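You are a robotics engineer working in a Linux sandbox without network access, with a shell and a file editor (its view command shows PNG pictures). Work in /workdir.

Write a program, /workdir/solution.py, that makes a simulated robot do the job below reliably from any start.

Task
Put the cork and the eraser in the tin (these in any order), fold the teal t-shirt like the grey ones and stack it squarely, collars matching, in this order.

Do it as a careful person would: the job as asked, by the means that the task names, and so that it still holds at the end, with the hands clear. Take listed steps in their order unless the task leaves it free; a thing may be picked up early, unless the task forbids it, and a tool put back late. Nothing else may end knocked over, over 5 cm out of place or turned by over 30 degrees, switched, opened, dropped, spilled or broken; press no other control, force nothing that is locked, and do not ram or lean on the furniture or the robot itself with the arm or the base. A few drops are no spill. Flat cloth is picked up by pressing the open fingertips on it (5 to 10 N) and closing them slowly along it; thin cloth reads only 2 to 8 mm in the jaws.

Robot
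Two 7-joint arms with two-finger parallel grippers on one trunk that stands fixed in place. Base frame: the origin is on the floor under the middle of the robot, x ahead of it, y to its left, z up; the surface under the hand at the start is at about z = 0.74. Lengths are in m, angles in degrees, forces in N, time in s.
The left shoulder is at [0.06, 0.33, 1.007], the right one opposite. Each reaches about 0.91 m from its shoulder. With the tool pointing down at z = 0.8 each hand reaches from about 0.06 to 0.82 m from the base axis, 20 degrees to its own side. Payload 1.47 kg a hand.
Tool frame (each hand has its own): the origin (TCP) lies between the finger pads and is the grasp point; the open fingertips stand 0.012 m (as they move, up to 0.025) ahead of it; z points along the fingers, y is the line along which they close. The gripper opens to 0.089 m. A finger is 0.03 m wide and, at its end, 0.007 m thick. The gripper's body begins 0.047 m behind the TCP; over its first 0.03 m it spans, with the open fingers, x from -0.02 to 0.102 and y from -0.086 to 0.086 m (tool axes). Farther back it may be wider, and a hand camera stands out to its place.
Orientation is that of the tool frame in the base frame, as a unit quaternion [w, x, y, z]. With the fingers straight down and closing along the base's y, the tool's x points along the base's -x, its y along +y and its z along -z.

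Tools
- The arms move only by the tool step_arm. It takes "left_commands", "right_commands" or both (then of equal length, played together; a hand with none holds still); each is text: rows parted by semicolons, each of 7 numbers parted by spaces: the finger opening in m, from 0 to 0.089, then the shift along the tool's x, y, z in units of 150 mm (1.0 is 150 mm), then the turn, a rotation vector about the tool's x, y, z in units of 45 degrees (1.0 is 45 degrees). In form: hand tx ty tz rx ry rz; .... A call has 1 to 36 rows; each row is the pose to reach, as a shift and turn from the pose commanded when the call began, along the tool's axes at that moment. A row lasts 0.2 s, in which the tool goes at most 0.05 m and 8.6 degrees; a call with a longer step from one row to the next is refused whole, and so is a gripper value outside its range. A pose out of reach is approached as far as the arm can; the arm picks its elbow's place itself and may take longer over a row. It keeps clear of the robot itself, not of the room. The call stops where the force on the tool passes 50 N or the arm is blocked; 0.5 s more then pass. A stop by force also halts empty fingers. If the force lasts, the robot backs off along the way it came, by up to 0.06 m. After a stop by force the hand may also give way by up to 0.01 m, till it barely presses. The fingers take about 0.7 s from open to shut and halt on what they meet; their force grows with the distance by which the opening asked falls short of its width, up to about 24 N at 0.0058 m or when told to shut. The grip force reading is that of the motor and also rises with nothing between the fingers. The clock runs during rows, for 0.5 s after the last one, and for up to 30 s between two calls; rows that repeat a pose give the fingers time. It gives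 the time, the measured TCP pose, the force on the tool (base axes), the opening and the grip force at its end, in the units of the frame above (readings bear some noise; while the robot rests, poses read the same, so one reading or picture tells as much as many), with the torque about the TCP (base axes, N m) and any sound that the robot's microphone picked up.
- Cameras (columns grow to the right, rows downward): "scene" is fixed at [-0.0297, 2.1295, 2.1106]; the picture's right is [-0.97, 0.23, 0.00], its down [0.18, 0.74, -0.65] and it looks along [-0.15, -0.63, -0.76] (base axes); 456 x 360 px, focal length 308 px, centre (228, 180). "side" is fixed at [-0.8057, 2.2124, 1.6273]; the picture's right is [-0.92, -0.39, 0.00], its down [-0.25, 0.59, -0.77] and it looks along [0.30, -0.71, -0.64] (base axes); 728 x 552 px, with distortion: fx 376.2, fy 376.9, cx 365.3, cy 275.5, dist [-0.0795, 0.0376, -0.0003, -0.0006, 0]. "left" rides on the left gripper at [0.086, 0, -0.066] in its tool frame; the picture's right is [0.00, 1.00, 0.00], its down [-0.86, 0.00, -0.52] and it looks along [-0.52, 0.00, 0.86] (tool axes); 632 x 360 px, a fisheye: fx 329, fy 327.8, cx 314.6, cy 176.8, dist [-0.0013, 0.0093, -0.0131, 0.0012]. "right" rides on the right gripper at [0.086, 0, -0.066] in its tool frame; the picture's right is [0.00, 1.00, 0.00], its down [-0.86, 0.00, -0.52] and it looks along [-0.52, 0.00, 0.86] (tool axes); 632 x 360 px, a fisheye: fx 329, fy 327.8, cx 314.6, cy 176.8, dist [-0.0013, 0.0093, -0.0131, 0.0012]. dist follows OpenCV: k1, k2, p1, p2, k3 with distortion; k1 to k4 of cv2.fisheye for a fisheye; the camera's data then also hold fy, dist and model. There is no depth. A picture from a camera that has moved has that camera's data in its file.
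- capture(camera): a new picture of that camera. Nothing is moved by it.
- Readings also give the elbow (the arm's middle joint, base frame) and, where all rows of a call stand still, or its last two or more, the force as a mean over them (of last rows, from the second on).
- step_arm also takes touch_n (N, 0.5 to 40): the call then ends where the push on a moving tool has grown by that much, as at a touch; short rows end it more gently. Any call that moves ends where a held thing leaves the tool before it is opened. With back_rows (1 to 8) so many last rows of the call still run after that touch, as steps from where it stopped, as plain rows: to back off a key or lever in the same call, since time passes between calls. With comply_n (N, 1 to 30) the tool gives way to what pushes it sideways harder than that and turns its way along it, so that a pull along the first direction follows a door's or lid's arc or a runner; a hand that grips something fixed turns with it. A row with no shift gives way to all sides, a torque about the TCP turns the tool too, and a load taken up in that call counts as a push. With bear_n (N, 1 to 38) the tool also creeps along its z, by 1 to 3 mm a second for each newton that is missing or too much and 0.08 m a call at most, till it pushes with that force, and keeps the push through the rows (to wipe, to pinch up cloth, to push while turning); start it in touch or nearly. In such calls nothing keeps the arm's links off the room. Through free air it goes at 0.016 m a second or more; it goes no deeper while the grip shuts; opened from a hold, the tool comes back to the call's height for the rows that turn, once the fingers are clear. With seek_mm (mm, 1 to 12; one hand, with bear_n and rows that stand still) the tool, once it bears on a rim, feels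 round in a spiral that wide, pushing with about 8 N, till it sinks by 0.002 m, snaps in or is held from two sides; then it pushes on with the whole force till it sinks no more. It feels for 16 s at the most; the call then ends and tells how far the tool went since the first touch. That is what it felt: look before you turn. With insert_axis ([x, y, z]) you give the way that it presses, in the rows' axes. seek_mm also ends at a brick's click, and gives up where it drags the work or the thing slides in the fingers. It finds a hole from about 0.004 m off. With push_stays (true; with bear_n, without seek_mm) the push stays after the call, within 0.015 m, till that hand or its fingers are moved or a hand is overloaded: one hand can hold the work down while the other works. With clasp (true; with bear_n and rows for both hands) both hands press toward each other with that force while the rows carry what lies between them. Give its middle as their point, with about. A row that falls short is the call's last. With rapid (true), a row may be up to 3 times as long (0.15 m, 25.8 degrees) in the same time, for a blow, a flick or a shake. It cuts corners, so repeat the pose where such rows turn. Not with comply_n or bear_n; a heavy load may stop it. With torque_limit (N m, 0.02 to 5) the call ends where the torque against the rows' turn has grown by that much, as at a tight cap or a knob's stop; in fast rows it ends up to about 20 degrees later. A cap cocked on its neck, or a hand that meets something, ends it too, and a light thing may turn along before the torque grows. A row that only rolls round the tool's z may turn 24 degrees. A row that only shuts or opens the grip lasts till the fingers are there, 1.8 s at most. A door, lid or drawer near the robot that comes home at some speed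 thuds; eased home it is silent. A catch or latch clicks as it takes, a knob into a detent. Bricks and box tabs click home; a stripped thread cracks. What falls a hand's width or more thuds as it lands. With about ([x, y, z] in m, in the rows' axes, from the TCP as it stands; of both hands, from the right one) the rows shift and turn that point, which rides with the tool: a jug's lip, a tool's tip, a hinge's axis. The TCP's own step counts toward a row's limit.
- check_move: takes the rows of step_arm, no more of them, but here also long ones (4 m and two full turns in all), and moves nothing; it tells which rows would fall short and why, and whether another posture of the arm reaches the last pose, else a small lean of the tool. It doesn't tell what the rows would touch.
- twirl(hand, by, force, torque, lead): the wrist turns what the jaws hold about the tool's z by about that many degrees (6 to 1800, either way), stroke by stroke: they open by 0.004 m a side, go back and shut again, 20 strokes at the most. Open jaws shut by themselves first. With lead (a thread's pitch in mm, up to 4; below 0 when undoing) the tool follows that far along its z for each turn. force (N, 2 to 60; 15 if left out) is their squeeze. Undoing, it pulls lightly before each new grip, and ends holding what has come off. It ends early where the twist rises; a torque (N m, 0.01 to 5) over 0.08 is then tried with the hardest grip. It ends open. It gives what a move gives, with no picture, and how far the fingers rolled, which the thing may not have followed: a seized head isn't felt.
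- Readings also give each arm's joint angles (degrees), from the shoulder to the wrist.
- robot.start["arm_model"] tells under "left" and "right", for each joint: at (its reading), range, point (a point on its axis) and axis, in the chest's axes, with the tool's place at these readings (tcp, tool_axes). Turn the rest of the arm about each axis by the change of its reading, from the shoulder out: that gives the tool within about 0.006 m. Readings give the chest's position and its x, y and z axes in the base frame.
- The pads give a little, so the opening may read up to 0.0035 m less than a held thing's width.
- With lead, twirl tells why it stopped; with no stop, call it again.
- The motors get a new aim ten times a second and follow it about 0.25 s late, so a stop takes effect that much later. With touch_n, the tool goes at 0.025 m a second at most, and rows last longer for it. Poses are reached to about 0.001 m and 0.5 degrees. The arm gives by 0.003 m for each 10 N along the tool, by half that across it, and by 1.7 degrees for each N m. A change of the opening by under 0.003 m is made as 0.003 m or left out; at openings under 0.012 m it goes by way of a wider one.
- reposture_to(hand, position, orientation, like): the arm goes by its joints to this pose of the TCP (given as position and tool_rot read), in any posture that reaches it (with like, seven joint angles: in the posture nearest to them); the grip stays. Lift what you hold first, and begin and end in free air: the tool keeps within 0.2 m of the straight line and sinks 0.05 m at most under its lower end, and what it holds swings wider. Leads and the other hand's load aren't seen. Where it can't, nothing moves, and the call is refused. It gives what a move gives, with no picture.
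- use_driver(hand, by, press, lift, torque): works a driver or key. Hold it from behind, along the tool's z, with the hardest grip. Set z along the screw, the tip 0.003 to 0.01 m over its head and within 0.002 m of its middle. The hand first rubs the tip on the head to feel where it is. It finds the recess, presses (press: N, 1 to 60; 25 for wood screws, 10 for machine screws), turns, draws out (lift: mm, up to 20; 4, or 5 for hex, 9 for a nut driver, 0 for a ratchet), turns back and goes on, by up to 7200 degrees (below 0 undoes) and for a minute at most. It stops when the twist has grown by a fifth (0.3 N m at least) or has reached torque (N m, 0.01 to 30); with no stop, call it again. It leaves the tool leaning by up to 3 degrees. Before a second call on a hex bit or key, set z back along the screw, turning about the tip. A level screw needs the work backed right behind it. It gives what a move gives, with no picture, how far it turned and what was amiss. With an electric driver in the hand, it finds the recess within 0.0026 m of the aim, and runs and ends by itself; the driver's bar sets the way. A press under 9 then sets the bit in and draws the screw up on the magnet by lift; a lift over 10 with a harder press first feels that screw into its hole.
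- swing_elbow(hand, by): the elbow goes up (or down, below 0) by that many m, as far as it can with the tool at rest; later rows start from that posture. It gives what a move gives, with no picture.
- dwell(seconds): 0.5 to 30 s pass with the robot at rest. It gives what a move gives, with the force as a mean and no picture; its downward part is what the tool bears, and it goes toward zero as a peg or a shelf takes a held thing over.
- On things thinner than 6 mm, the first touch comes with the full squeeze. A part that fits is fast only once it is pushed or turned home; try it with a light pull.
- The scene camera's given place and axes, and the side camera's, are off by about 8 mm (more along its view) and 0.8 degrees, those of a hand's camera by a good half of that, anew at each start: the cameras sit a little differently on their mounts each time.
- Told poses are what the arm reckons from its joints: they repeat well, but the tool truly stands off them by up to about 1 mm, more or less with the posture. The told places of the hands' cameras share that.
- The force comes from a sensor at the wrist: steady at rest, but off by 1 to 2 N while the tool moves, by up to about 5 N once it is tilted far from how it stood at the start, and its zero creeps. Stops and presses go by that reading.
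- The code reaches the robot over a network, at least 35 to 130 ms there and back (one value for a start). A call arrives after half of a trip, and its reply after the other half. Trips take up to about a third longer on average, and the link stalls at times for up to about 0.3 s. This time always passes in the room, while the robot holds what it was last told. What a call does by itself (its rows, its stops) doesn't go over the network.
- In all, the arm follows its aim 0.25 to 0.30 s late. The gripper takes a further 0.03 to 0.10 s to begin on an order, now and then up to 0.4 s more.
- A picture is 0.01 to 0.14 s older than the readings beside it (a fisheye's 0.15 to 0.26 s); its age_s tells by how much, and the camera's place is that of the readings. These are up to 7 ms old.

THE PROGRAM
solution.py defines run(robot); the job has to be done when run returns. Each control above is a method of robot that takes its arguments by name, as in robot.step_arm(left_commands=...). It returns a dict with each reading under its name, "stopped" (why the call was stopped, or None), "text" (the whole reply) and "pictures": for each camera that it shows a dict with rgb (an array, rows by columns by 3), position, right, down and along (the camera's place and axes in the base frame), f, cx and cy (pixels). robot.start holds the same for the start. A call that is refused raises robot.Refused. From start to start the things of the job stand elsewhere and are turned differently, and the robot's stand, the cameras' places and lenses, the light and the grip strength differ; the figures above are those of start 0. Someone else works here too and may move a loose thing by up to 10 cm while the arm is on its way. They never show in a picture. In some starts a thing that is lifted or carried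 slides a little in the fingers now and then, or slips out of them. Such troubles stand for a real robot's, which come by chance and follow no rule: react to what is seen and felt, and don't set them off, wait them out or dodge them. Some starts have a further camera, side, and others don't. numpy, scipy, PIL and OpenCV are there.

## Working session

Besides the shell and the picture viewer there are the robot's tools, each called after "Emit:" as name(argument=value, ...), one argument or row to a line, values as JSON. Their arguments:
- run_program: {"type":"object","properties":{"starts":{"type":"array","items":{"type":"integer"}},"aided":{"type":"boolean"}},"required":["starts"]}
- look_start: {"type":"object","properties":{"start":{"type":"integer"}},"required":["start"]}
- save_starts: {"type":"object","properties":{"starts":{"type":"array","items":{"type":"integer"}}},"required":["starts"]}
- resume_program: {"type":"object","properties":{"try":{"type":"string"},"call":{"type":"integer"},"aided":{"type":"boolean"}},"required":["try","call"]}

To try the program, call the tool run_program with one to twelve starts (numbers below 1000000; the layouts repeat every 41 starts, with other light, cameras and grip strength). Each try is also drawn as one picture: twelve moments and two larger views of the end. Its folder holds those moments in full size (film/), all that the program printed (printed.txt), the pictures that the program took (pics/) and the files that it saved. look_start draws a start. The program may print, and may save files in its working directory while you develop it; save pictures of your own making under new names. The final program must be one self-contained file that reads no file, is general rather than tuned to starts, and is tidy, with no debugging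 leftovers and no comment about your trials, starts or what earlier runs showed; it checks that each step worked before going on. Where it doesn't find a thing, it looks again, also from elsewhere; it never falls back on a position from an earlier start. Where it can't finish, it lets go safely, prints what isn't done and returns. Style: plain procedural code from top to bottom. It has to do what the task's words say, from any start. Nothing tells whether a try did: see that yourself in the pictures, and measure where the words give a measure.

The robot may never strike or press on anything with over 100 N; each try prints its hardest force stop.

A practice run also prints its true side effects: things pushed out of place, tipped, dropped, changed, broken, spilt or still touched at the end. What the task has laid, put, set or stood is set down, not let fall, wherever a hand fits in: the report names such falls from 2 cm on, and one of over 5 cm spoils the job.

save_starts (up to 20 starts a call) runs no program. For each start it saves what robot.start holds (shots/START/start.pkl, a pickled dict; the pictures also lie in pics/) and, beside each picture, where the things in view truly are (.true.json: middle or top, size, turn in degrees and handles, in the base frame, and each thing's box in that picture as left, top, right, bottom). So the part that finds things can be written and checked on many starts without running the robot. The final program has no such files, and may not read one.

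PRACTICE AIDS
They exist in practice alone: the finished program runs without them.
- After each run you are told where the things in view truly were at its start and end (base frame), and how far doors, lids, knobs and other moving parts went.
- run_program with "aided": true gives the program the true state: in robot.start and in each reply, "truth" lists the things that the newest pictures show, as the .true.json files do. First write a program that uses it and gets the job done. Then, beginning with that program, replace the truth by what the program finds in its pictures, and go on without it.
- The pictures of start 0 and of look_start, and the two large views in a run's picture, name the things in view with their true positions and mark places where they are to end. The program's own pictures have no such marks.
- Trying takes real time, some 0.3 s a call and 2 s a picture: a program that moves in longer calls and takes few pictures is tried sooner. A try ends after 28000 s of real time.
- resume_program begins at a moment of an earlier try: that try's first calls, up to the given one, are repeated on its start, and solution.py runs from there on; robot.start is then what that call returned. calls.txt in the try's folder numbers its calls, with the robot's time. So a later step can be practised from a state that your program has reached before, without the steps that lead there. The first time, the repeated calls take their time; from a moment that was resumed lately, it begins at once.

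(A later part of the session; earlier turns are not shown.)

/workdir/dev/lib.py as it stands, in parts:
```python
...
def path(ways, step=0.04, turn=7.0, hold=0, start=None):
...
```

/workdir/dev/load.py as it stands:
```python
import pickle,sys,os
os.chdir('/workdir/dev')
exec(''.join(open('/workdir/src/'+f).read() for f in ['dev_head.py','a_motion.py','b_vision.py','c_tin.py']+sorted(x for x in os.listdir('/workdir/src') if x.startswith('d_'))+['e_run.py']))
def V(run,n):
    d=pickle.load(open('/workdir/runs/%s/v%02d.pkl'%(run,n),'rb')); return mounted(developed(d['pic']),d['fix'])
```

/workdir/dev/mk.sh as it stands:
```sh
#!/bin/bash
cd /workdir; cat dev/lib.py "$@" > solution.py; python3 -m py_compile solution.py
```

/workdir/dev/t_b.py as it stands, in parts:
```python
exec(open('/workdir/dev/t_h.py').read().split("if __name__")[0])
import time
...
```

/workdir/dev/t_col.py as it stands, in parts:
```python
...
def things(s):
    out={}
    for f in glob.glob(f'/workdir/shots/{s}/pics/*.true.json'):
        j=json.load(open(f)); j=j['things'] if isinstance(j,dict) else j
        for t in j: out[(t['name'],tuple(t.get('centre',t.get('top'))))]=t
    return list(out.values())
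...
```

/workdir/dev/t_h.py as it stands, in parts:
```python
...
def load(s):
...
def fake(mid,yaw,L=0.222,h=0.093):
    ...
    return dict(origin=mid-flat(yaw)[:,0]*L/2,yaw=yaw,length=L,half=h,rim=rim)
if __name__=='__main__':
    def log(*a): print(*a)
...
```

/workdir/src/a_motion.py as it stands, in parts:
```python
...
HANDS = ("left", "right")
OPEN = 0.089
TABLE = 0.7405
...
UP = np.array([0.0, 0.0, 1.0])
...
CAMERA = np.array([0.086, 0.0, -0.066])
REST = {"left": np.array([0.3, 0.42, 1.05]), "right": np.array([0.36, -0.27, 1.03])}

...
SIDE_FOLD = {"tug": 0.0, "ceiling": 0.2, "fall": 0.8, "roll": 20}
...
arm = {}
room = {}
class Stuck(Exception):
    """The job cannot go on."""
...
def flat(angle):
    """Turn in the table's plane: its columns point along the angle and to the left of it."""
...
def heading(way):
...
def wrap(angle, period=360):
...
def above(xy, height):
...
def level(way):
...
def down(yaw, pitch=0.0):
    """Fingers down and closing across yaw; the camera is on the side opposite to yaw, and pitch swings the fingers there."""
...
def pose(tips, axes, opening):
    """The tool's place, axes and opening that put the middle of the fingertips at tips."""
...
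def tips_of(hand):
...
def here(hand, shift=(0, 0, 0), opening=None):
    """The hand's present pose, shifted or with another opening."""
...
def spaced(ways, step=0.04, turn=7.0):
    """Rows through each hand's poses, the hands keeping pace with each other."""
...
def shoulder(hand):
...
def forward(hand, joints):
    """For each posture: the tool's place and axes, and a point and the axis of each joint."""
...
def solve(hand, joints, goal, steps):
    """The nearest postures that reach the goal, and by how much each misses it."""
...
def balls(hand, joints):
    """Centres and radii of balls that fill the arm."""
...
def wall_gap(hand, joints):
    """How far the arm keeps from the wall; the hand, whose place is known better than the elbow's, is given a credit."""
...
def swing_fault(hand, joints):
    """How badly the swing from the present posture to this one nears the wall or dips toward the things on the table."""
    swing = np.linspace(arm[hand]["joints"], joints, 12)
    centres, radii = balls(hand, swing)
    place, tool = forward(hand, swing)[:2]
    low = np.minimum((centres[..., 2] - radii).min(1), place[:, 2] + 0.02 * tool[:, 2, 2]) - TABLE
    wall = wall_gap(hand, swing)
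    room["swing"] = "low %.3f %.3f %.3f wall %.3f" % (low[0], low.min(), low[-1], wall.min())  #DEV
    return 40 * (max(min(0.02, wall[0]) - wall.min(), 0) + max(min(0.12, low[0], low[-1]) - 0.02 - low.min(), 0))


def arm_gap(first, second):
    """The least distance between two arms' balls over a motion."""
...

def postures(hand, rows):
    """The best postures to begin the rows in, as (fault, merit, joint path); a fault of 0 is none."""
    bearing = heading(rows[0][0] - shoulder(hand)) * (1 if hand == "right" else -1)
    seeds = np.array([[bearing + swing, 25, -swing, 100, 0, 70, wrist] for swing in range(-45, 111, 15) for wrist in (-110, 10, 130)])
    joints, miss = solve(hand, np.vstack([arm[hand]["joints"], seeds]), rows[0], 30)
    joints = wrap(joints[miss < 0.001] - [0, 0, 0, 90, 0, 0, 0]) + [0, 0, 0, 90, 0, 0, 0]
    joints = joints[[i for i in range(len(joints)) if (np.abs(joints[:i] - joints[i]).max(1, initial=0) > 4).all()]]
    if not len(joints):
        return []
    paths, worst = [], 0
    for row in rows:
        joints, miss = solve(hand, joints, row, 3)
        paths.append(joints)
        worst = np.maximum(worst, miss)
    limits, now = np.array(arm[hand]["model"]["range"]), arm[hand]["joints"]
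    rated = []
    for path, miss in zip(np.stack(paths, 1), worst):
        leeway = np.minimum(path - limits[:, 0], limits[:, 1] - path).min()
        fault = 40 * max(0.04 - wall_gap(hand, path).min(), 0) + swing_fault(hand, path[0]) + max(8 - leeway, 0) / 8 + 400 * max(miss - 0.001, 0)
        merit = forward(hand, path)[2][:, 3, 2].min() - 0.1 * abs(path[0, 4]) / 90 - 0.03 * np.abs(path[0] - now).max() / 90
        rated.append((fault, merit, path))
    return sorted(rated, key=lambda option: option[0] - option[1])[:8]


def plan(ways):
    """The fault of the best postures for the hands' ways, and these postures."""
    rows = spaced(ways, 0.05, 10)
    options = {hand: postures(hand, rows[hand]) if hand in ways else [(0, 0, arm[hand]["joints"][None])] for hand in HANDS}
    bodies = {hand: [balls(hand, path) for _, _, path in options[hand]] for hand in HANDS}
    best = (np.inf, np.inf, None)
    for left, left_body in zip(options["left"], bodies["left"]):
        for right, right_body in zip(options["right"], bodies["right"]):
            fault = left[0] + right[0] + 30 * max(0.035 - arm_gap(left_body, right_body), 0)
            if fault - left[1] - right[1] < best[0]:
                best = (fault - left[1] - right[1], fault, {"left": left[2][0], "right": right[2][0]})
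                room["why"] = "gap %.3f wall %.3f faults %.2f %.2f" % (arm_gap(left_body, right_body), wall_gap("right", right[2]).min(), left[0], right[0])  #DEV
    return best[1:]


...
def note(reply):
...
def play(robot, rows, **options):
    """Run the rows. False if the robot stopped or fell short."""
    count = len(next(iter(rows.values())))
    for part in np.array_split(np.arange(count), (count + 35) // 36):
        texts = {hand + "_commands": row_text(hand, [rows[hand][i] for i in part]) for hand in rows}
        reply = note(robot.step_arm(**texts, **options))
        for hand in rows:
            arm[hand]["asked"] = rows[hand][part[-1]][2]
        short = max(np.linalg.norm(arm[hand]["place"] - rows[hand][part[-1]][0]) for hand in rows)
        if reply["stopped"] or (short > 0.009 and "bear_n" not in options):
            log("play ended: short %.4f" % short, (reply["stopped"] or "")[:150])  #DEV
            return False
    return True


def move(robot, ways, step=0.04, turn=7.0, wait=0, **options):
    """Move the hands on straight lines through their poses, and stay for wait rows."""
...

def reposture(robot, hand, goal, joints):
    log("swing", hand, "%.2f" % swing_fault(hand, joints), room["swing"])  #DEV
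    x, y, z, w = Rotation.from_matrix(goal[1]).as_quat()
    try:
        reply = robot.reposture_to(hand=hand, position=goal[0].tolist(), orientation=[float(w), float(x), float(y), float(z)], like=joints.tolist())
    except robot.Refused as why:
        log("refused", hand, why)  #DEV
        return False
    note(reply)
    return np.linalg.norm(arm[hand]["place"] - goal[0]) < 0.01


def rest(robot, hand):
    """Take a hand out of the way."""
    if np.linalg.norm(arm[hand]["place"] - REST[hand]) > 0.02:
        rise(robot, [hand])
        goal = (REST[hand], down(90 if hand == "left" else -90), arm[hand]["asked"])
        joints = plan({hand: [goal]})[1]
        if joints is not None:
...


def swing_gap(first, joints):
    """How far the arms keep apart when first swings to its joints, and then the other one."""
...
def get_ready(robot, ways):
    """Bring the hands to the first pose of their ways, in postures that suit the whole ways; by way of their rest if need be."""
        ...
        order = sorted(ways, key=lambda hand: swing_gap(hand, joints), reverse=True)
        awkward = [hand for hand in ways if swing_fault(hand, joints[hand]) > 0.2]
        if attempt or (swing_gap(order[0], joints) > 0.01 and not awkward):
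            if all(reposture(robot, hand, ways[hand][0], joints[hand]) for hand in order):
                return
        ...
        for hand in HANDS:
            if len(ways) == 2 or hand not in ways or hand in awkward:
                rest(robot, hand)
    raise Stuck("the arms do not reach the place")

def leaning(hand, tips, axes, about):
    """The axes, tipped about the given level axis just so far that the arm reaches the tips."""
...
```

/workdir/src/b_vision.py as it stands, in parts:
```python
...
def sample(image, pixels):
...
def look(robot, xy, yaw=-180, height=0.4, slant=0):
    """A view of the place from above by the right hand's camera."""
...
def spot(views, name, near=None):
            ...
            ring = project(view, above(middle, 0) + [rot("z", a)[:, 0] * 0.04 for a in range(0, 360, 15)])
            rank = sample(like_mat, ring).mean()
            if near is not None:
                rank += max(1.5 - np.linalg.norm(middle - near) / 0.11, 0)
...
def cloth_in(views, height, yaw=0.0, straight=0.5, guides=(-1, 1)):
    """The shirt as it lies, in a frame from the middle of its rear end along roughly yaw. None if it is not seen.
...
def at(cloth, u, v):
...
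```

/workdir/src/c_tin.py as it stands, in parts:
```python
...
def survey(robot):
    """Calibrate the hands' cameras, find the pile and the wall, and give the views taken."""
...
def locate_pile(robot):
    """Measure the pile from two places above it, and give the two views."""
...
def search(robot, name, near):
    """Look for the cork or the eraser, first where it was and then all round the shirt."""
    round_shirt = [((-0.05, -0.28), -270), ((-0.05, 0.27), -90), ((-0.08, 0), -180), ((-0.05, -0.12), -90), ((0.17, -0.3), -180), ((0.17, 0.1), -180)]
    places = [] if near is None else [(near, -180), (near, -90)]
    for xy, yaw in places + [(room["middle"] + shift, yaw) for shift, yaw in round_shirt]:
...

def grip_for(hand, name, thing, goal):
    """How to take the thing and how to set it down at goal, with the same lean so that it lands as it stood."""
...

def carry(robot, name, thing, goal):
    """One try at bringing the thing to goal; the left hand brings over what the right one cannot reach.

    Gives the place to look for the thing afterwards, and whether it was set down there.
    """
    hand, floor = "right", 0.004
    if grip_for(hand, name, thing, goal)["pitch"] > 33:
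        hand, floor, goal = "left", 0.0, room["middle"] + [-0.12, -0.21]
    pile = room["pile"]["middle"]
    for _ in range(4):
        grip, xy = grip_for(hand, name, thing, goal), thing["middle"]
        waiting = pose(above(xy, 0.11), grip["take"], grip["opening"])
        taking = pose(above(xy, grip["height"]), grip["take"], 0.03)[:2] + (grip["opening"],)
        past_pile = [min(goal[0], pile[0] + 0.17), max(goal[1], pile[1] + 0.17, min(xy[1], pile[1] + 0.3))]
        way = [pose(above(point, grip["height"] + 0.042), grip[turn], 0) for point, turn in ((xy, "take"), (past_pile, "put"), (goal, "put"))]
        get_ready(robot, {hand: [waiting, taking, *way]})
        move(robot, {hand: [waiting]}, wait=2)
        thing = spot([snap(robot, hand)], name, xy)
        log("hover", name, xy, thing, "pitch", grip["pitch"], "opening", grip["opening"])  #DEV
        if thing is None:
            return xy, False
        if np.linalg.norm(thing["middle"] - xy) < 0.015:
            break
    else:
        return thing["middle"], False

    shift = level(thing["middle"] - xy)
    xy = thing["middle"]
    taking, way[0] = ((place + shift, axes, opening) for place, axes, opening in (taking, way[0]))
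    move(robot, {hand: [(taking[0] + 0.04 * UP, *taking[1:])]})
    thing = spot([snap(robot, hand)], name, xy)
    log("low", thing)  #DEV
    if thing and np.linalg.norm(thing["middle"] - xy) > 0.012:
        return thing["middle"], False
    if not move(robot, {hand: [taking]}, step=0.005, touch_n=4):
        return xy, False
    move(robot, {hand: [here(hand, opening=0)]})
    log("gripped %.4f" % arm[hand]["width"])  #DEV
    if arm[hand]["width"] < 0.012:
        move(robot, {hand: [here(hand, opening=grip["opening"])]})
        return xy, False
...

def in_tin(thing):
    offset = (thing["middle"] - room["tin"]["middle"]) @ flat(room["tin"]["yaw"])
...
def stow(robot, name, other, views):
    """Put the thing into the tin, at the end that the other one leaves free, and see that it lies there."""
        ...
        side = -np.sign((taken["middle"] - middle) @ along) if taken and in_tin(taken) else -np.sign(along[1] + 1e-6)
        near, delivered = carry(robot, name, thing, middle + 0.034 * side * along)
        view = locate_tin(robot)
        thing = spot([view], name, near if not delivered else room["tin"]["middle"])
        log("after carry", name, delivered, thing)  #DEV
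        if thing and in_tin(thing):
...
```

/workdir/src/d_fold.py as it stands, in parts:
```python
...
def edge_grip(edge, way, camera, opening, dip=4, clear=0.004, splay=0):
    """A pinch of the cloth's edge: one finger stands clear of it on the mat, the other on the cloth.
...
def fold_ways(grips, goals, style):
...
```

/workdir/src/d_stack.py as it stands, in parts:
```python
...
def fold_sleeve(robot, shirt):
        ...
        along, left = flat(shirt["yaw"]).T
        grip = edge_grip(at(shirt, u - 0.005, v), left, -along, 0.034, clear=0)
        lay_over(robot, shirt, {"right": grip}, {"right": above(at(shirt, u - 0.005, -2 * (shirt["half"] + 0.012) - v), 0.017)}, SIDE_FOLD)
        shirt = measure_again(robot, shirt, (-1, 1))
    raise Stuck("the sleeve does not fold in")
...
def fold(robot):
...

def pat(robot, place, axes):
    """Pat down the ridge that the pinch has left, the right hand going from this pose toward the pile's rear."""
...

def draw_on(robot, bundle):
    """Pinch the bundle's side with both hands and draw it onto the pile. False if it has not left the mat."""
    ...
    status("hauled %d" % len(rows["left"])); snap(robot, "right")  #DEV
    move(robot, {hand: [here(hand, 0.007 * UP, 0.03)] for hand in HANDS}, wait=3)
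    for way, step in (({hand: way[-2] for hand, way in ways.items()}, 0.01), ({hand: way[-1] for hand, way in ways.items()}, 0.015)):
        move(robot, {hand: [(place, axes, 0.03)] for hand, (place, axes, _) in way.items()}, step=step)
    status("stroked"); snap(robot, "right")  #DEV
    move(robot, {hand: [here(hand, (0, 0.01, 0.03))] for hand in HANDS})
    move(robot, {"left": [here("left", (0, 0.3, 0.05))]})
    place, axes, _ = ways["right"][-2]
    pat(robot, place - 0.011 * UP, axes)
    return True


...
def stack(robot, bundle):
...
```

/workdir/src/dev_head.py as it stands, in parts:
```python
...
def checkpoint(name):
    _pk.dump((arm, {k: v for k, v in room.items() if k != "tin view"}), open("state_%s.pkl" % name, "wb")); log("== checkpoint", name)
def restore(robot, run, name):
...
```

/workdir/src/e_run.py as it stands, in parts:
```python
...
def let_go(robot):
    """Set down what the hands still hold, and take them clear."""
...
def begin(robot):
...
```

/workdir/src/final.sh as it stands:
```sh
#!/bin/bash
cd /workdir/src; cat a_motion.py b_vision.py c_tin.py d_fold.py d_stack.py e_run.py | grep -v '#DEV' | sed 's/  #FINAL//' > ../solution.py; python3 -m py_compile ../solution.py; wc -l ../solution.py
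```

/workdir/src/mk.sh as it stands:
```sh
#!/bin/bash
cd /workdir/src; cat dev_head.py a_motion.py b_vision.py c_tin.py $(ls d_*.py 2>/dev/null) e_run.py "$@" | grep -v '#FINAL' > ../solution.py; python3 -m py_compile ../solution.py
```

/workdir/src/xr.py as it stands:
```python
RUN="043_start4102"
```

View /workdir/dev/m.jpg

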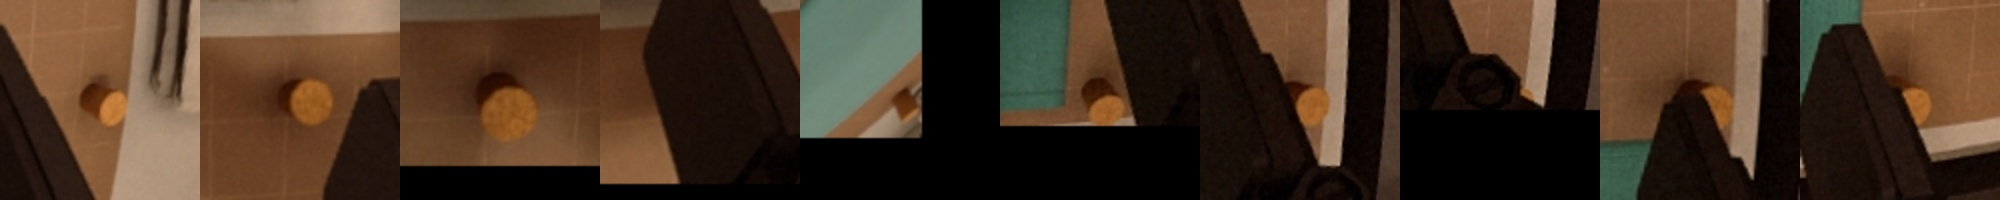

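```bash
cd /workdir/src; python3 - <<'E'
s=open('a_motion.py').read()
s=s.replace('''REST = {"left": np.array([0.3, 0.42, 1.05]), "right": np.array([0.36, -0.27, 1.03])}''','''REST = {"left": np.array([0.25, 0.62, 1.08]), "right": np.array([0.4, -0.24, 1.05])}''')
s=s.replace('''+ swing_fault(hand, path[0]) + max(8 - leeway''','''+ max(8 - leeway''')
s=s.replace('''- 0.03 * np.abs(path[0] - now).max() / 90
''','''- 0.03 * np.abs(path[0] - now).max() / 90
        merit -= 0.03 * swing_fault(hand, path[0])
''')
old=s[s.index('def reposture'):s.index('def rest(')]
new='''def reposture(robot, hand, goal, joints, splits=2):
    """Swing the arm to the goal in this posture; by way of a raised pose where the direct swing is awkward or refused."""
    log("swing", hand, "%.2f" % swing_fault(hand, joints), room["swing"], splits)  #DEV
    if swing_fault(hand, joints) < (0.05 if splits else 1):
        x, y, z, w = Rotation.from_matrix(goal[1]).as_quat()
        try:
            note(robot.reposture_to(hand=hand, position=goal[0].tolist(), orientation=[float(w), float(x), float(y), float(z)], like=joints.tolist()))
            log("   posture", hand, np.round(joints), np.round(arm[hand]["joints"])) if np.abs(joints - arm[hand]["joints"]).max() > 8 else None  #DEV
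            return np.linalg.norm(arm[hand]["place"] - goal[0]) < 0.01
        except robot.Refused:
            log("refused", hand, np.round(arm[hand]["joints"]), np.round(joints))  #DEV
            pass
    if not splits:
        return False
    halfway = (arm[hand]["joints"][None] + joints) / 2
    place, axes = (part[0] for part in forward(hand, halfway)[:2])
    place = np.maximum((place + (arm[hand]["place"] + goal[0]) / 2) / 2, [0.3, room["wall"] + 0.2, TABLE + 0.25])
    halfway = solve(hand, halfway, (place, axes), 30)[0]
    via = tuple(part[0] for part in forward(hand, halfway)[:2])
    return reposture(robot, hand, via, halfway[0], splits - 1) and reposture(robot, hand, goal, joints, splits - 1)


'''
s=s.replace(old,new)
s=s.replace('''        awkward = [hand for hand in ways if swing_fault(hand, joints[hand]) > 0.2]
        if attempt or (swing_gap(order[0], joints) > 0.01 and not awkward):
''','''        if attempt or swing_gap(order[0], joints) > 0.01:
''').replace('''            if len(ways) == 2 or hand not in ways or hand in awkward:
                rest(robot, hand)
''','''            rest(robot, hand)
''')
s=s.replace('''down(90 if hand == "left" else -90), arm''','''down(180 if hand == "left" else -150), arm''')
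s=s.replace('''        reply = note(robot.step_arm(**texts, **options))
''','''        dev_before({hand: [rows[hand][i] for i in part] for hand in rows})  #DEV
        reply = note(robot.step_arm(**texts, **options))
        dev_after()  #DEV
''')
open('a_motion.py','w').write(s)
s=open('dev_head.py').read()
s+='''def dev_before(rows):
    _D["rows"] = (rows, {h: arm[h]["joints"].copy() for h in rows})
def dev_after():
    rows, before = _D["rows"]
    with open("joints.pkl", "ab") as f: _pk.dump((_D["t"], rows, before, {h: arm[h]["joints"].copy() for h in rows}), f)
    for h in rows:
        q = before[h][None]; k = int(_np.argmin([_np.linalg.norm(r[0] - arm[h]["place"]) + 1e-6 * (len(rows[h]) - i) for i, r in enumerate(rows[h])]))
        for r in rows[h][:k + 1]: q = solve(h, q, r, 3)[0]
        real = arm[h]["joints"][None]
        d = _np.linalg.norm(forward(h, q)[2][0, 3] - forward(h, real)[2][0, 3])
        if d > 0.03 or wall_gap(h, real)[0] < 0.025: log("   elbow", h, "off %.3f wall %.3f" % (d, wall_gap(h, real)[0]), _np.round(before[h]), _np.round(q[0]), _np.round(real[0]))
'''
open('dev_head.py','w').write(s)
s=open('b_vision.py').read()
s=s.replace('''            rank = sample(like_mat, ring).mean()
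''','''            rank = sample(like_mat, ring).mean() - 6 * max(abs(middle[1] - room["middle"][1]) - 0.37, 0)
''')
open('b_vision.py','w').write(s)
s=open('c_tin.py').read()
s=s.replace('''    round_shirt = [((-0.05, -0.28), -270), ((-0.05, 0.27), -90), ((-0.08, 0), -180), ((-0.05, -0.12), -90), ((0.17, -0.3), -180), ((0.17, 0.1), -180)]
''','''    round_shirt = [((-0.14, -0.2), -270), ((-0.14, 0.22), -90), ((-0.12, -0.2), -120), ((-0.08, 0), -180), ((0.12, -0.28), -180), ((0.12, 0.15), -180)]
''')
open('c_tin.py','w').write(s)
E
cat > ../dev/sim.py <<'E'
# offline kinematic dry run of the whole program with ideal vision
exec(open('/workdir/dev/t_h.py').read().split("if __name__")[0])
import glob,copy
OUT=[]; VERB=False
def log(*a):
    if VERB: print(*a)
def status(*a): pass
def checkpoint(*a): pass
def dev_note(*a): pass
def flag(*a): OUT.append(W['stage']+': '+' '.join(str(x) for x in a))
W={}
def setj(h,q):
    p,t=forward(h,q[None])[:2]; arm[h].update(joints=q.copy(),place=p[0],axes=t[0])
def judge(paths,what):
    P={h:paths.get(h,arm[h]['joints'][None]) for h in HANDS}
    g=arm_gap(balls('left',P['left']),balls('right',P['right']))
    if g<0.015: flag(what,'armgap %.3f'%g)
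    for h,p in paths.items():
        w=wall_gap(h,p).min(); lim=np.array(arm[h]['model']['range']); lee=np.minimum(p-lim[:,0],lim[:,1]-p)
        if w<0.03: flag(what,h,'wall %.3f'%w)
        if lee.min()<4: flag(what,h,'limit J%d %.0f'%(lee.min(0).argmin()+1,lee.min()))
        if p[:,3].max()>J4MAX: flag(what,h,'J4 %.0f'%p[:,3].max())
J4MAX=160
def play(robot,rows,**o):
    paths={}
    for h in rows:
        q=arm[h]['joints'][None]; path=[]; worst=0
        for r in rows[h]:
            q,m=solve(h,q,r,4); path.append(q[0]); worst=max(worst,m[0])
        paths[h]=np.array(path)
        if worst>0.003: flag('rows',h,'miss %.3f'%worst)
    judge(paths,'rows')
    for h in rows:
        g=rows[h][-1][2]; setj(h,paths[h][-1]); arm[h]['place']=rows[h][-1][0].copy(); arm[h]['axes']=rows[h][-1][1]
        arm[h].update(asked=g,width=max(g,0.025 if W['stage'] in ('cork','eraser') else 0.003),force=np.array([0,0,6.]))
    return True
class Robot:
    class Refused(Exception): pass
    def reposture_to(self,hand,position,orientation,like):
        q=np.array(like); path=np.linspace(arm[hand]['joints'],q,14); p=forward(hand,path)[0]
        a,b=p[0],p[-1]; f=np.clip((p-a)@(b-a)/max((b-a)@(b-a),1e-9),0,1); dev=np.linalg.norm(p-a-f[:,None]*(b-a),axis=1).max()
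        W['swings']+=1
        if dev>0.2: W['refused']+=1; raise self.Refused()
        f=swing_fault(hand,q)
        if f>0.05: flag('swing',hand,room['swing'])
        other=HANDS[hand=='left']; g=arm_gap(balls(hand,path),balls(other,arm[other]['joints'][None]))
        if g<0.0: flag('swing',hand,'armgap %.3f'%g)
        setj(hand,q); return {}
def snap(robot,hand): return None
def still_there(*a): return True
def truth(s):
    T=[]
    for f in glob.glob(f'/workdir/shots/{s}/pics/*.true.json'): T+=json.load(open(f))['things']
    return {n:[t for t in T if t['name'].startswith(n)][0] for n in ('cork','eraser','tin')}
def spot(views,name,near=None): return copy.deepcopy(W[name])
def find_tin(*a): return dict(W['tin'])
def find_pile(*a): return dict(W['pile'])
_sd=set_down
def set_down(robot,hand,xy,height):
    axes=arm[hand]['axes']; move(robot,{hand:[pose(above(xy,height),axes,0)]}); move(robot,{hand:[here(hand,0.03*UP,0.04)]}); W[W['stage']]['middle']=np.array(xy); return True
# canonical cloth from a real run
a0,r0=pickle.load(open('/workdir/runs/043_start4102/state_strip.pkl','rb')); C0=np.array([0.521,0.02])
_log=log
CAN=[cloth_in([V('043_start4102',13)],0.0025,0),cloth_in([V('043_start4102',16)],0.004,0,0.5,(-1,)),cloth_in([V('043_start4102',18)],0.004,0,0.5,(-1,1)),r0['strip']]
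CAN.append(pickle.load(open('/workdir/runs/043_start4102/state_bundle.pkl','rb'))[1]['bundle'])
def cloth_now():
    return dict(W['cloth'])
def measure(robot,xy,lens,*shape):
    look(robot,xy-[0.015,0],-180,min(lens,0.48)); return cloth_now()
def put(i): W['i']=i; W['cloth']=dict(CAN[i],origin=CAN[i]['origin']-C0+W['c']); W['stage']=['side1','sleeve','side2','collar','stack'][i]
_lo=lay_over
def lay_over(*a): _lo(*a); put(W['i']+1)
_sl=slide
def slide(robot,stops,height):
    _sl(robot,stops,height); c=W['cloth']; turn=stops[-1][1]
    W['cloth']=dict(c,origin=stops[-1][0]+flat(turn)@(c['origin']-stops[0][0]),yaw=c['yaw']+turn)
def on_pile(robot):
    look(robot,room['pile']['middle'],-270,0.4,4); return fake(room['pile']['middle'],room['pile']['yaw']),np.zeros(2),0
def dry(s,rng=None,upto='all'):
    OUT.clear(); robot=Robot(); c,p,y=load(s); T=truth(s); W.update(c=c,swings=0,refused=0,stage='survey',pile=dict(room['pile'],yaw=y+1.3))
    for n in T: W[n]=dict(middle=np.array(T[n].get('centre',T[n].get('top'))[:2]),yaw=T[n]['yaw'],rank=2)
    if rng is not None:
        for n in ('cork','eraser'):
            a=rng.uniform(0,6.3); W[n]['middle']=np.maximum(W[n]['middle']+rng.uniform(0.04,0.1)*np.array([np.cos(a),np.sin(a)]),[c[0]-0.23,p[1]+0.13]); W[n]['yaw']=rng.uniform(0,180)
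    room['tin']=W['tin']; room.pop('tin view',None); room['wall']=c[1]-0.571
    try:
        move(robot, {"left": [(REST["left"], arm["left"]["axes"], OPEN)]})
        look(robot, np.array([0.47, 0.22]), -90, 0.42, 8), look(robot, np.array([0.51, 0.03]), -180, 0.45); look(robot, c + [0.02, -0.37], -270, 0.42, 8); locate_pile(robot)
        if upto=='search':
            W['stage']='search'; W['none']=None
            try: search(robot,'none',W['cork']['middle'])
            except Stuck as e: assert 'sight' in str(e),e
            return
        for n,o in (('cork','eraser'),('eraser','cork')): W['stage']=n; stow(robot,n,o,[])
        if upto=='tin': return
        put(0); room['shirt']=cloth_now(); b=fold(robot); stack(robot,b); W['stage']='end'; let_go(robot)
    except Stuck as e: flag('STUCK',e)
if __name__=='__main__':
    upto=sys.argv[1]; seed=int(sys.argv[2]); VERB=len(sys.argv)==4
    for s in (map(int,sys.argv[3:]) if len(sys.argv)>3 else range(41)):
        dry(s,np.random.default_rng(seed*100+s) if seed else None,upto)
        o=list(dict.fromkeys(re.sub(r' -?[\d.]+$','',x) for x in OUT)) if (re:=__import__('re')) else 0
        worst=[[x for x in OUT if x.startswith(k)] for k in o]
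        if OUT or W['refused']: print(s,'refused',W['refused'],'of',W['swings'],'|','; '.join(min(w,key=lambda x:(-1 if 'J4' in x or 'miss' in x else 1)*float(x.split()[-1]) if x[-1].isdigit() else 0) for w in worst)[:330],flush=True)
E
cd ..; time python3 dev/sim.py all 0 0 1 17 19 30 33 35 36 37 39
```

```text
0 refused 4 of 45 | survey: rows left limit J7 -26; collar: rows armgap -0.005
1 refused 2 of 45 | survey: rows left limit J7 -21; side2: rows left J4 162; collar: swing right armgap -0.031; collar: rows armgap -0.022; collar: rows left J4 164; stack: rows left limit J7 -3; stack: swing left low 0.122 0.083 0.122 wall 0.471; stack: rows right wall 0.022
17 refused 3 of 47 | survey: rows left limit J7 -16; collar: swing right armgap -0.027; collar: rows armgap -0.053; collar: rows left J4 164; stack: rows left limit J7 -11; stack: rows right wall 0.023
19 refused 6 of 48 | survey: rows left limit J7 -22; side1: rows right J4 164; collar: rows right J4 166
30 refused 1 of 39 | survey: rows left limit J7 -14; cork: rows right J4 167; side2: rows left J4 169; collar: rows left J4 169; stack: rows left J4 170; stack: rows right wall -0.074
33 refused 0 of 9 | survey: rows left limit J7 -26; cork: STUCK the arms do not reach the place
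35 refused 5 of 46 | survey: rows left limit J7 -29; cork: rows right J4 165; side1: rows right J4 164; collar: rows right J4 166; stack: rows left limit J7 -5
36 refused 1 of 38 | survey: rows left limit J7 -25; cork: rows right J4 162; side2: rows left J4 169; collar: rows left J4 169; stack: rows left limit J7 -15; stack: rows right wall 0.026
37 refused 2 of 41 | survey: rows left limit J7 -18; cork: swing right low 0.121 0.121 0.121 wall -0.003; cork: rows right J4 172; side2: rows left J4 169; collar: rows left J4 169; stack: rows right wall -0.032
39 refused 2 of 41 | survey: rows left limit J7 -17; cork: swing right low 0.121 0.121 0.121 wall -0.004; side2: rows left J4 169; collar: rows left J4 169; stack: rows right wall -0.092
real	0m50.798s
user	0m50.408s
sys	0m0.137s
```

```bash
cd /workdir/src; sed -i 's/    move(robot, {"left": \[(REST\["left"\], arm\["left"\]\["axes"\], OPEN)\]})/    rest(robot, "left")/' c_tin.py; sed -i 's/        move(robot, {"left": \[(REST\["left"\], arm\["left"\]\["axes"\], OPEN)\]})/        rest(robot,"left")/' ../dev/sim.py; grep -n 'rest(robot, "left")' c_tin.py; cat > x10.py <<'E'
_play = play
def play(robot, rows, **o):
    n = len(next(iter(rows.values())))
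    if o or n < 8: return _play(robot, rows, **o)
    for i in range(0, n, 2):
        if not _play(robot, {h: r[i:i + 2] for h, r in rows.items()}): return False
        if wall_gap("right", arm["right"]["joints"][None])[0] < 0.005: raise Stuck("wall")
    return True
def run(robot):
    begin(robot)
    try:
        views = survey(robot); stow(robot, "cork", "eraser", views)
    except Stuck as e: print(e)
E
./mk.sh x10.py; cat > ../dev/jl.py <<'E'
exec(open('/workdir/dev/t_h.py').read().split("if __name__")[0])
def log(*a): pass
def recs(run):
    f=open('/workdir/runs/%s/joints.pkl'%run,'rb'); out=[]
    try:
        while 1: out.append(pickle.load(f))
    except EOFError: return out
if __name__=='__main__':
    run=sys.argv[1]; load(int(run.split('start')[1])%41)
    for t,rows,b,a in recs(run):
        if float(sys.argv[2])<=t<=float(sys.argv[3]):
            for h in rows:
                q=b[h][None]
                for r in rows[h]: q=solve(h,q,r,3)[0]
                print('%.1f'%t,h[0],rows[h][-1][0].round(2),a[h].round().astype(int),'d',(a[h]-q[0]).round().astype(int),'wall %.3f'%wall_gap(h,a[h][None])[0],'elb',forward(h,a[h][None])[2][0,3].round(2))
E
```

```text
12:    rest(robot, "left")
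```

Emit:
run_program(
  starts=[1389],
  aided=true,
)

```text
start 1389: the program ran to its end; ended at 37 s after 24 calls; force stops 0; side effects: rt cork is still touched; picture: runs/048_start1389/film.png
truly, at the start (base frame, m): cork middle [0.327, -0.202, 0.757], turned -60.0 degrees; tin top [0.728, -0.319, 0.744], turned -98.0 degrees; eraser middle [0.278, 0.307, 0.748], turned 116.0 degrees; teal t-shirt middle [0.471, 0.07, 0.742], its own corners (two of the hem, then the upper outer ends) [[0.24, -0.096, 0.742], [0.239, 0.237, 0.742], [0.586, 0.323, 0.743], [0.586, -0.182, 0.743]], the middle of its top edge [0.674, 0.07, 0.742], 100% lying open; folded grey t-shirt middle [0.495, -0.34, 0.771], turned -89.0 degrees; folded grey t-shirt middle [0.505, -0.335, 0.75], turned -91.0 degrees; palette middle [0.343, 0.433, 0.749], turned -90.0 degrees; model cradle middle [0.436, 0.46, 0.747], turned -90.0 degrees; thimble cup middle [0.27, 0.431, 0.753], turned -90.0 degrees; coal store middle [0.532, 0.49, 0.774], turned -90.0 degrees
truly, at the end (base frame, m): cork middle [0.498, -0.186, 0.799], turned -73.0 degrees; tin top [0.728, -0.319, 0.744], turned -98.0 degrees; eraser middle [0.278, 0.307, 0.748], turned 116.0 degrees; teal t-shirt middle [0.471, 0.07, 0.742], its own corners (two of the hem, then the upper outer ends) [[0.24, -0.096, 0.742], [0.239, 0.237, 0.742], [0.586, 0.323, 0.743], [0.586, -0.182, 0.743]], the middle of its top edge [0.674, 0.07, 0.742], 100% lying open; folded grey t-shirt middle [0.495, -0.34, 0.771], turned -89.0 degrees; folded grey t-shirt middle [0.505, -0.335, 0.75], turned -91.0 degrees; tin middle [0.728, -0.319, 0.75], turned -98.0 degrees; purple brush middle [0.324, 0.616, 0.756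], turned 1.0 degrees; drip tray middle [0.265, 0.629, 0.746], turned -90.0 degrees; wooden painting handle middle [0.348, 0.503, 0.768], turned -90.0 degrees; thimble cup middle [0.27, 0.493, 0.753], turned -90.0 degrees; thimble cup middle [0.27, 0.431, 0.753], turned -90.0 degrees; red round brush middle [0.282, 0.822, 0.756], turned 1.0 degrees; palette middle [0.343, 0.433, 0.749], turned -90.0 degrees; red round brush middle [0.324, 0.822, 0.756], turned 1.0 degrees; model cradle middle [0.436, 0.46, 0.747], turned -90.0 degrees
wall
```

```bash
cd /workdir; R=$(ls runs | tail -1); python3 dev/jl.py $R 0 100 | cut -c1-140; grep "posture\|refused\|!!\| plan" runs/$R/log.txt | tail -5 | cut -c1-150
```

```text
27.8 r [ 0.33 -0.2   0.87] [-21 -38  48 157  33  55 -26] d [0 0 0 0 0 0 0] wall 0.111 elb [-0.07 -0.24  1.26]
29.0 r [ 0.32 -0.2   0.82] [-23 -28  55 161  35  41 -26] d [ 0  0  0  0 -1  0  1] wall 0.111 elb [-0.02 -0.25  1.28]
31.4 r [ 0.32 -0.2   0.78] [-29 -16  62 163  32  28 -23] d [ 1  0 -1  0  0  0  0] wall 0.107 elb [ 0.03 -0.26  1.29]
32.7 r [ 0.32 -0.2   0.78] [-29 -17  62 164  32  28 -23] d [0 0 0 0 0 0 0] wall 0.107 elb [ 0.03 -0.26  1.29]
33.8 r [ 0.32 -0.2   0.82] [-24 -28  55 161  36  42 -26] d [-1  0  1  0  0  1  0] wall 0.111 elb [-0.03 -0.24  1.28]
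34.8 r [ 0.38 -0.2   0.82] [-38 -16  63 152  24  37 -17] d [ 1  0 -1  0  0  0  0] wall 0.103 elb [ 0.04 -0.26  1.3 ]
35.9 r [ 0.44 -0.19  0.82] [-55   8  74 142 -13  37  13] d [ 1 -1 -1  0  1  0 -1] wall 0.010 elb [ 0.13 -0.35  1.3 ]
37.0 r [ 0.49 -0.19  0.82] [-39  21  58 129 -26  43  25] d [ 1  0 -1  0  1  0 -1] wall -0.020 elb [ 0.19 -0.38  1.27]
  16.4    posture right [ 46.   1. -18. 119. -34.  82. 129.] [ 29.   1.  -1. 119. -34.  83. 129.]
  16.4 plan ['right'] 0.00 gap 0.417 wall 0.107 faults 0.00 0.00
  18.0 plan ['right'] 0.00 gap 0.453 wall 0.040 faults 0.00 0.00
  23.9 plan ['right'] 0.00 gap 0.332 wall 0.078 faults 0.00 0.00
  37.0 !! the right forearm leant on something, up to 6 N
```

```bash
cd /workdir/src; python3 - <<'E'
s=open('a_motion.py').read()
old=s[s.index('def postures'):s.index('def plan(')]
new='''def trace(hand, joints, rows):
    """The joint paths by which the arm follows the rows from these postures, and by how much each misses them."""
    paths, worst = [], 0
    for row in rows:
        joints, miss = solve(hand, joints, row, 3)
        paths.append(joints)
        worst = np.maximum(worst, miss)
    return np.stack(paths, 1), worst


def postures(hand, rows):
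    """The best postures to begin the rows in, as (fault, merit, joint path); a fault of 0 is none.

    A posture counts as bad as its close neighbours, since a small difference may grow along the rows.
    """
    bearing = heading(rows[0][0] - shoulder(hand)) * (1 if hand == "right" else -1)
    seeds = np.array([[bearing + swing, 25, -swing, 100, 0, 70, wrist] for swing in range(-45, 111, 15) for wrist in (-110, 10, 130)])
    joints, miss = solve(hand, np.vstack([arm[hand]["joints"], seeds]), rows[0], 30)
    joints = wrap(joints[miss < 0.001] - [0, 0, 0, 90, 0, 0, 0]) + [0, 0, 0, 90, 0, 0, 0]
    joints = joints[[i for i in range(len(joints)) if (np.abs(joints[:i] - joints[i]).max(1, initial=0) > 4).all()]]
    if not len(joints):
        return []
    paths, misses = trace(hand, np.vstack([joints + [-swing, 0, swing, 0, 0, 0, 0] for swing in (0, -4, 4)]), rows)
    limits, now = np.array(arm[hand]["model"]["range"]), arm[hand]["joints"]
    leeway = np.minimum(paths - limits[:, 0], limits[:, 1] - paths).min((1, 2))
    wall = wall_gap(hand, paths.reshape(-1, 7)).reshape(3, len(joints), -1).min((0, 2))
    faults = 40 * np.maximum(0.035 - wall, 0) + (np.maximum(8 - leeway, 0) / 8 + 400 * np.maximum(misses - 0.001, 0))[:len(joints)]
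    rated = []
    for fault, path in zip(faults, paths):
        merit = forward(hand, path)[2][:, 3, 2].min() - 0.1 * abs(path[0, 4]) / 90 - 0.03 * np.abs(path[0] - now).max() / 90
        rated.append((fault, merit - 0.03 * swing_fault(hand, path[0]), path))
    return sorted(rated, key=lambda option: option[0] - option[1])[:8]


'''
s=s.replace(old,new).replace("rows = spaced(ways, 0.05, 10)","rows = spaced(ways, 0.035, 8)")
s=s.replace('''    """Run the rows. False if the robot stopped or fell short."""
    count = len(next(iter(rows.values())))
''','''    """Run the rows. False if the robot stopped or fell short, or if they would take the right arm to the wall."""
    if "right" in rows:
        gaps = wall_gap("right", trace("right", arm["right"]["joints"][None], [here("right"), *rows["right"]])[0][0])
        if gaps.min() < min(gaps[0] - 0.005, 0.003):
            log("!! rows would meet the wall %.3f" % gaps.min())  #DEV
            return False
    count = len(next(iter(rows.values())))
''')
open('a_motion.py','w').write(s)

s=open('d_stack.py').read()
old=s[s.index('def pat('):s.index('def draw_on(')]
s=s.replace(old,'')
old=s[s.index('    move(robot, {hand: [here(hand, 0.007 * UP, 0.03)] for hand in HANDS}, wait=3)'):s.index('def on_pile')]
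new='''    move(robot, {hand: [here(hand, 0.007 * UP, 0.03)] for hand in HANDS}, wait=3)
    stroked, clear = ({hand: way[i][:2] for hand, way in ways.items()} for i in (-2, -1))
    for poses, lift, step in ((stroked, 0, 0.01), (clear, 0, 0.015), (stroked, 0.035, 0.02), (stroked, -0.011, 0.012), (clear, 0.03, 0.015)):
        move(robot, {hand: [(place + lift * UP, axes, 0.02 if lift else 0.03)] for hand, (place, axes) in poses.items()}, step=step)
        status("stroked"); snap(robot, "right")  #DEV
    move(robot, {"left": [here("left", (0, 0.15, 0.03))]})
    return True


'''
s=s.replace(old,new)
s=s.replace('''        grip = edge_grip(at(shirt, u - 0.005, v), left, -along, 0.034, clear=0)
        lay_over(robot, shirt, {"right": grip}, {"right": above(at(shirt, u - 0.005, -2 * (shirt["half"] + 0.012) - v), 0.017)}, SIDE_FOLD)
''','''        goals = {"right": above(at(shirt, u - 0.005, -2 * (shirt["half"] + 0.012) - v), 0.017)}
        choices = [{"right": edge_grip(at(shirt, u - 0.005, v), left, camera, 0.034, clear=0)} for camera in (along, -along)]
        lay_over(robot, shirt, min(choices, key=lambda grips: plan(fold_ways(grips, goals, SIDE_FOLD))[0]), goals, SIDE_FOLD)
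''')
open('d_stack.py','w').write(s)

s=open('c_tin.py').read()
old=s[s.index('def grip_for'):s.index('def set_down')]
new='''def grips_for(hand, name, thing, goal):
    """Ways to take the thing and to set it down at goal, with the same lean so that it lands as it stood; the handiest first."""
    def lean(xy, yaw):
        return leaning(hand, above(xy, 0.05), down(yaw), down(yaw)[:, 1])[1]

    def outward(xy):
        return heading(shoulder(hand) - above(xy, 0))

    xy, pile = thing["middle"], room["pile"]["middle"]
    if name == "cork":
        choices = [(outward(xy) + turn, 0.06, abs(turn) / 10) for turn in (0, -35, 35, -70, 70)]
    else:
        choices = [(outward(xy) + wrap(thing["yaw"] + turn - outward(xy), 180), opening, cost) for turn, opening, cost in ((0, 0.055, 0), (90, 0.07, 20))]
    past_pile = [min(goal[0], pile[0] + 0.17), max(goal[1], pile[1] + 0.17, min(xy[1], pile[1] + 0.3))]
    grips = []
    for yaw, opening, cost in choices:
        for turn in (0, -30, 30):
            pitch = max(lean(xy, yaw), lean(goal, outward(goal) + turn))
            take, put = down(yaw, pitch), down(outward(goal) + turn, pitch)
            height = (0.012 if name == "cork" else 0.005) + 0.015 * np.sin(np.radians(pitch))
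            way = [pose(above(xy, 0.11), take, opening), pose(above(xy, height), take, 0.03)[:2] + (opening,)]
            way += [pose(above(point, height + 0.042), axes, 0) for point, axes in ((xy, take), (past_pile, put), (goal, put))]
            if pitch < 34:
                grips.append({"hand": hand, "goal": goal, "way": way, "height": height, "opening": opening, "cost": pitch + cost + abs(turn) / 8})
    return sorted(grips, key=lambda grip: grip["cost"])


def best_grip(name, thing, goal):
    """The grip that brings the thing to goal; the left hand brings over what is awkward for the right one."""
    grips = grips_for("right", name, thing, goal)
    handover = room["middle"] + [-0.05, -0.215]
    if np.linalg.norm(thing["middle"] - handover) > 0.04:
        grips += grips_for("left", name, thing, handover)
    faults = []
    for grip in grips:
        faults.append(plan({grip["hand"]: grip["way"]})[0])
        if faults[-1] < 0.05:
            break
    if not faults:
        raise Stuck(f"the {name} is out of reach")
    log("grip", len(faults), "of", len(grips), np.round(faults, 2), grips[np.argmin(faults)]["hand"], grips[np.argmin(faults)]["cost"])  #DEV
    return grips[np.argmin(faults)]


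'''
s=s.replace(old,new)
old=s[s.index('def carry'):s.index('def in_tin')]
new='''def carry(robot, name, thing, goal):
    """One try at bringing the thing to goal. Gives the place to look for it afterwards."""
    for _ in range(4):
        grip, xy = best_grip(name, thing, goal), thing["middle"]
        hand = grip["hand"]
        if hand == "left":
            rest(robot, "right")
        get_ready(robot, {hand: grip["way"]})
        move(robot, {hand: grip["way"][:1]}, wait=2)
        thing = spot([snap(robot, hand)], name, xy)
        log("hover", name, xy, thing, "opening", grip["opening"])  #DEV
        if thing is None:
            return xy
        if np.linalg.norm(thing["middle"] - xy) < 0.015:
            break
    else:
        return thing["middle"]

    taking, lifted = ((place + level(thing["middle"] - xy), axes, opening) for place, axes, opening in grip["way"][1:3])
    xy, way = thing["middle"], [lifted, *grip["way"][3:]]
    move(robot, {hand: [(taking[0] + 0.04 * UP, *taking[1:])]})
    thing = spot([snap(robot, hand)], name, xy)
    log("low", thing)  #DEV
    if thing and np.linalg.norm(thing["middle"] - xy) > 0.012:
        return thing["middle"]
    if not move(robot, {hand: [taking]}, step=0.005, touch_n=4):
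        return xy
    move(robot, {hand: [here(hand, opening=0)]})
    log("gripped %.4f" % arm[hand]["width"])  #DEV
    if arm[hand]["width"] < 0.012:
        move(robot, {hand: [here(hand, opening=grip["opening"])]})
        return xy

    move(robot, {hand: way}, step=0.03)
    if arm[hand]["width"] < 0.012:
        return tips_of(hand)[:2]
    floor = 0.004 if hand == "right" else 0
    if np.linalg.norm(tips_of(hand)[:2] - grip["goal"]) < 0.01:
        if set_down(robot, hand, grip["goal"], grip["height"] + floor):
            return grip["goal"]
        move(robot, {hand: way[1:2]}, step=0.03)
    move(robot, {hand: way[:1]}, step=0.03)
    if not set_down(robot, hand, xy, grip["height"] + 0.004):
        raise Stuck(f"there is no free place for the {name}")
    return xy


'''
s=s.replace(old,new)
s=s.replace("near, delivered = carry(","near = carry(").replace('''spot([view], name, near if not delivered else room["tin"]["middle"])''','''spot([view], name, near)''').replace('log("after carry", name, delivered, thing)','log("after carry", name, near, thing)')
open('c_tin.py','w').write(s)
E
cd ..; sed -i 's/^J4MAX=160/J4MAX=171/' dev/sim.py; python3 dev/sim.py all 0 33 | grep -v "swing.* 0.00 low\|plan.*] 0.00 " | cut -c1-150 | head -30
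```

```text
tin {'middle': array([ 0.684, -0.305]), 'yaw': -74.0, 'rank': 2}
grip 2 of 30 [0.48 0.  ] right 3.5
swing right 0.60 low 0.121 0.111 0.111 wall 0.005 2
swing right 1.37 low 0.121 0.121 0.121 wall -0.014 1
swing right 1.53 low 0.121 0.121 0.121 wall -0.018 0
hover cork [ 0.25  -0.122] {'middle': array([ 0.25 , -0.122]), 'yaw': -76.0, 'rank': 2} opening 0.06
low {'middle': array([ 0.25 , -0.122]), 'yaw': -76.0, 'rank': 2}
gripped 0.0250
tin {'middle': array([ 0.684, -0.305]), 'yaw': -74.0, 'rank': 2}
after carry cork [ 0.6934 -0.3377] {'middle': array([ 0.6934, -0.3377]), 'yaw': -76.0, 'rank': 2}
tin {'middle': array([ 0.684, -0.305]), 'yaw': -74.0, 'rank': 2}
grip 1 of 12 [0.] right 0.0
hover eraser [0.307 0.276] {'middle': array([0.307, 0.276]), 'yaw': -16.0, 'rank': 2} opening 0.055
low {'middle': array([0.307, 0.276]), 'yaw': -16.0, 'rank': 2}
gripped 0.0250
tin {'middle': array([ 0.684, -0.305]), 'yaw': -74.0, 'rank': 2}
after carry eraser [ 0.6746 -0.2723] {'middle': array([ 0.6746, -0.2723]), 'yaw': -16.0, 'rank': 2}
refused left [-60. -26.   2. 123.   1.  83. -58.] [ 114.   12.  -50.  124.   10.   52. -122.]
pile {'middle': array([ 0.408, -0.339]), 'yaw': -8.7, 'height': 0.033, 'size': array([0.218, 0.178])}
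haul 44 0.02 (14, 12) 0.0
refused left [   2.   13.   68.  132.   42.   -3. -162.] [-56. -26.  -0. 123.  -0.  83. -57.]
33 refused 2 of 41 | 
```

```bash
cd /workdir; (python3 dev/sim.py all 0 $(seq 0 2 40) > dev/s0.txt 2>&1 &  python3 dev/sim.py all 0 $(seq 1 2 40) > dev/s1.txt 2>&1; wait); cat dev/s0.txt dev/s1.txt | sort -n | cut -c1-220
```

```text
0 refused 4 of 46 | collar: rows armgap -0.005
1 refused 2 of 45 | collar: swing right armgap -0.035; collar: rows armgap -0.022
2 refused 4 of 46 | collar: rows armgap -0.005
3 refused 4 of 46 | collar: rows armgap -0.005
4 refused 3 of 44 | 
5 refused 4 of 46 | collar: rows armgap -0.005
6 refused 4 of 43 | 
7 refused 4 of 48 | collar: swing left low 0.121 0.080 0.121 wall 0.547
8 refused 5 of 48 | collar: rows armgap -0.005
9 refused 3 of 46 | collar: swing right armgap -0.035; collar: rows armgap -0.022
10 refused 3 of 47 | collar: swing right armgap -0.035; collar: rows armgap -0.022
11 refused 0 of 9 | cork: STUCK the arms do not reach the place
12 refused 2 of 41 | stack: rows left limit J7 -1
13 refused 3 of 43 | 
14 refused 3 of 43 | 
15 refused 3 of 47 | collar: swing right armgap -0.035; collar: rows armgap -0.022
16 refused 4 of 43 | 
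17 refused 3 of 48 | collar: swing right armgap -0.027; collar: rows armgap -0.053
18 refused 3 of 46 | 
19 refused 6 of 49 | 
20 refused 3 of 44 | stack: rows right wall 0.026
21 refused 4 of 46 | collar: rows armgap -0.005
22 refused 4 of 46 | collar: rows armgap -0.005
23 refused 3 of 48 | survey: swing right low 0.121 0.121 0.121 wall -0.010; collar: swing right armgap -0.035; collar: rows armgap -0.022
24 refused 3 of 43 | 
25 refused 4 of 46 | collar: rows armgap -0.005
26 refused 3 of 42 | stack: rows right wall 0.018
27 refused 4 of 49 | collar: swing left low 0.122 0.080 0.122 wall 0.547
28 refused 4 of 46 | collar: rows armgap -0.005
29 refused 4 of 48 | collar: rows armgap -0.005
30 refused 2 of 43 | stack: rows right wall 0.028; stack: swing right low 0.121 0.121 0.121 wall 0.016
31 refused 3 of 44 | 
32 refused 2 of 46 | collar: swing right armgap -0.035; collar: rows armgap -0.022
33 refused 2 of 41 | 
34 refused 3 of 46 | cork: swing right low 0.122 0.122 0.122 wall 0.004; eraser: swing right low 0.122 0.122 0.122 wall 0.017
35 refused 5 of 47 | 
36 refused 2 of 41 | 
37 refused 3 of 45 | cork: swing right low 0.121 0.121 0.121 wall 0.001; cork: rows right J4 172
38 refused 3 of 48 | cork: swing right low 0.121 0.121 0.121 wall 0.014; collar: swing right armgap -0.035; collar: rows armgap -0.022
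39 refused 3 of 45 | cork: swing right low 0.121 0.121 0.121 wall 0.014; stack: rows right wall 0.025
40 refused 4 of 46 | collar: rows armgap -0.005
```

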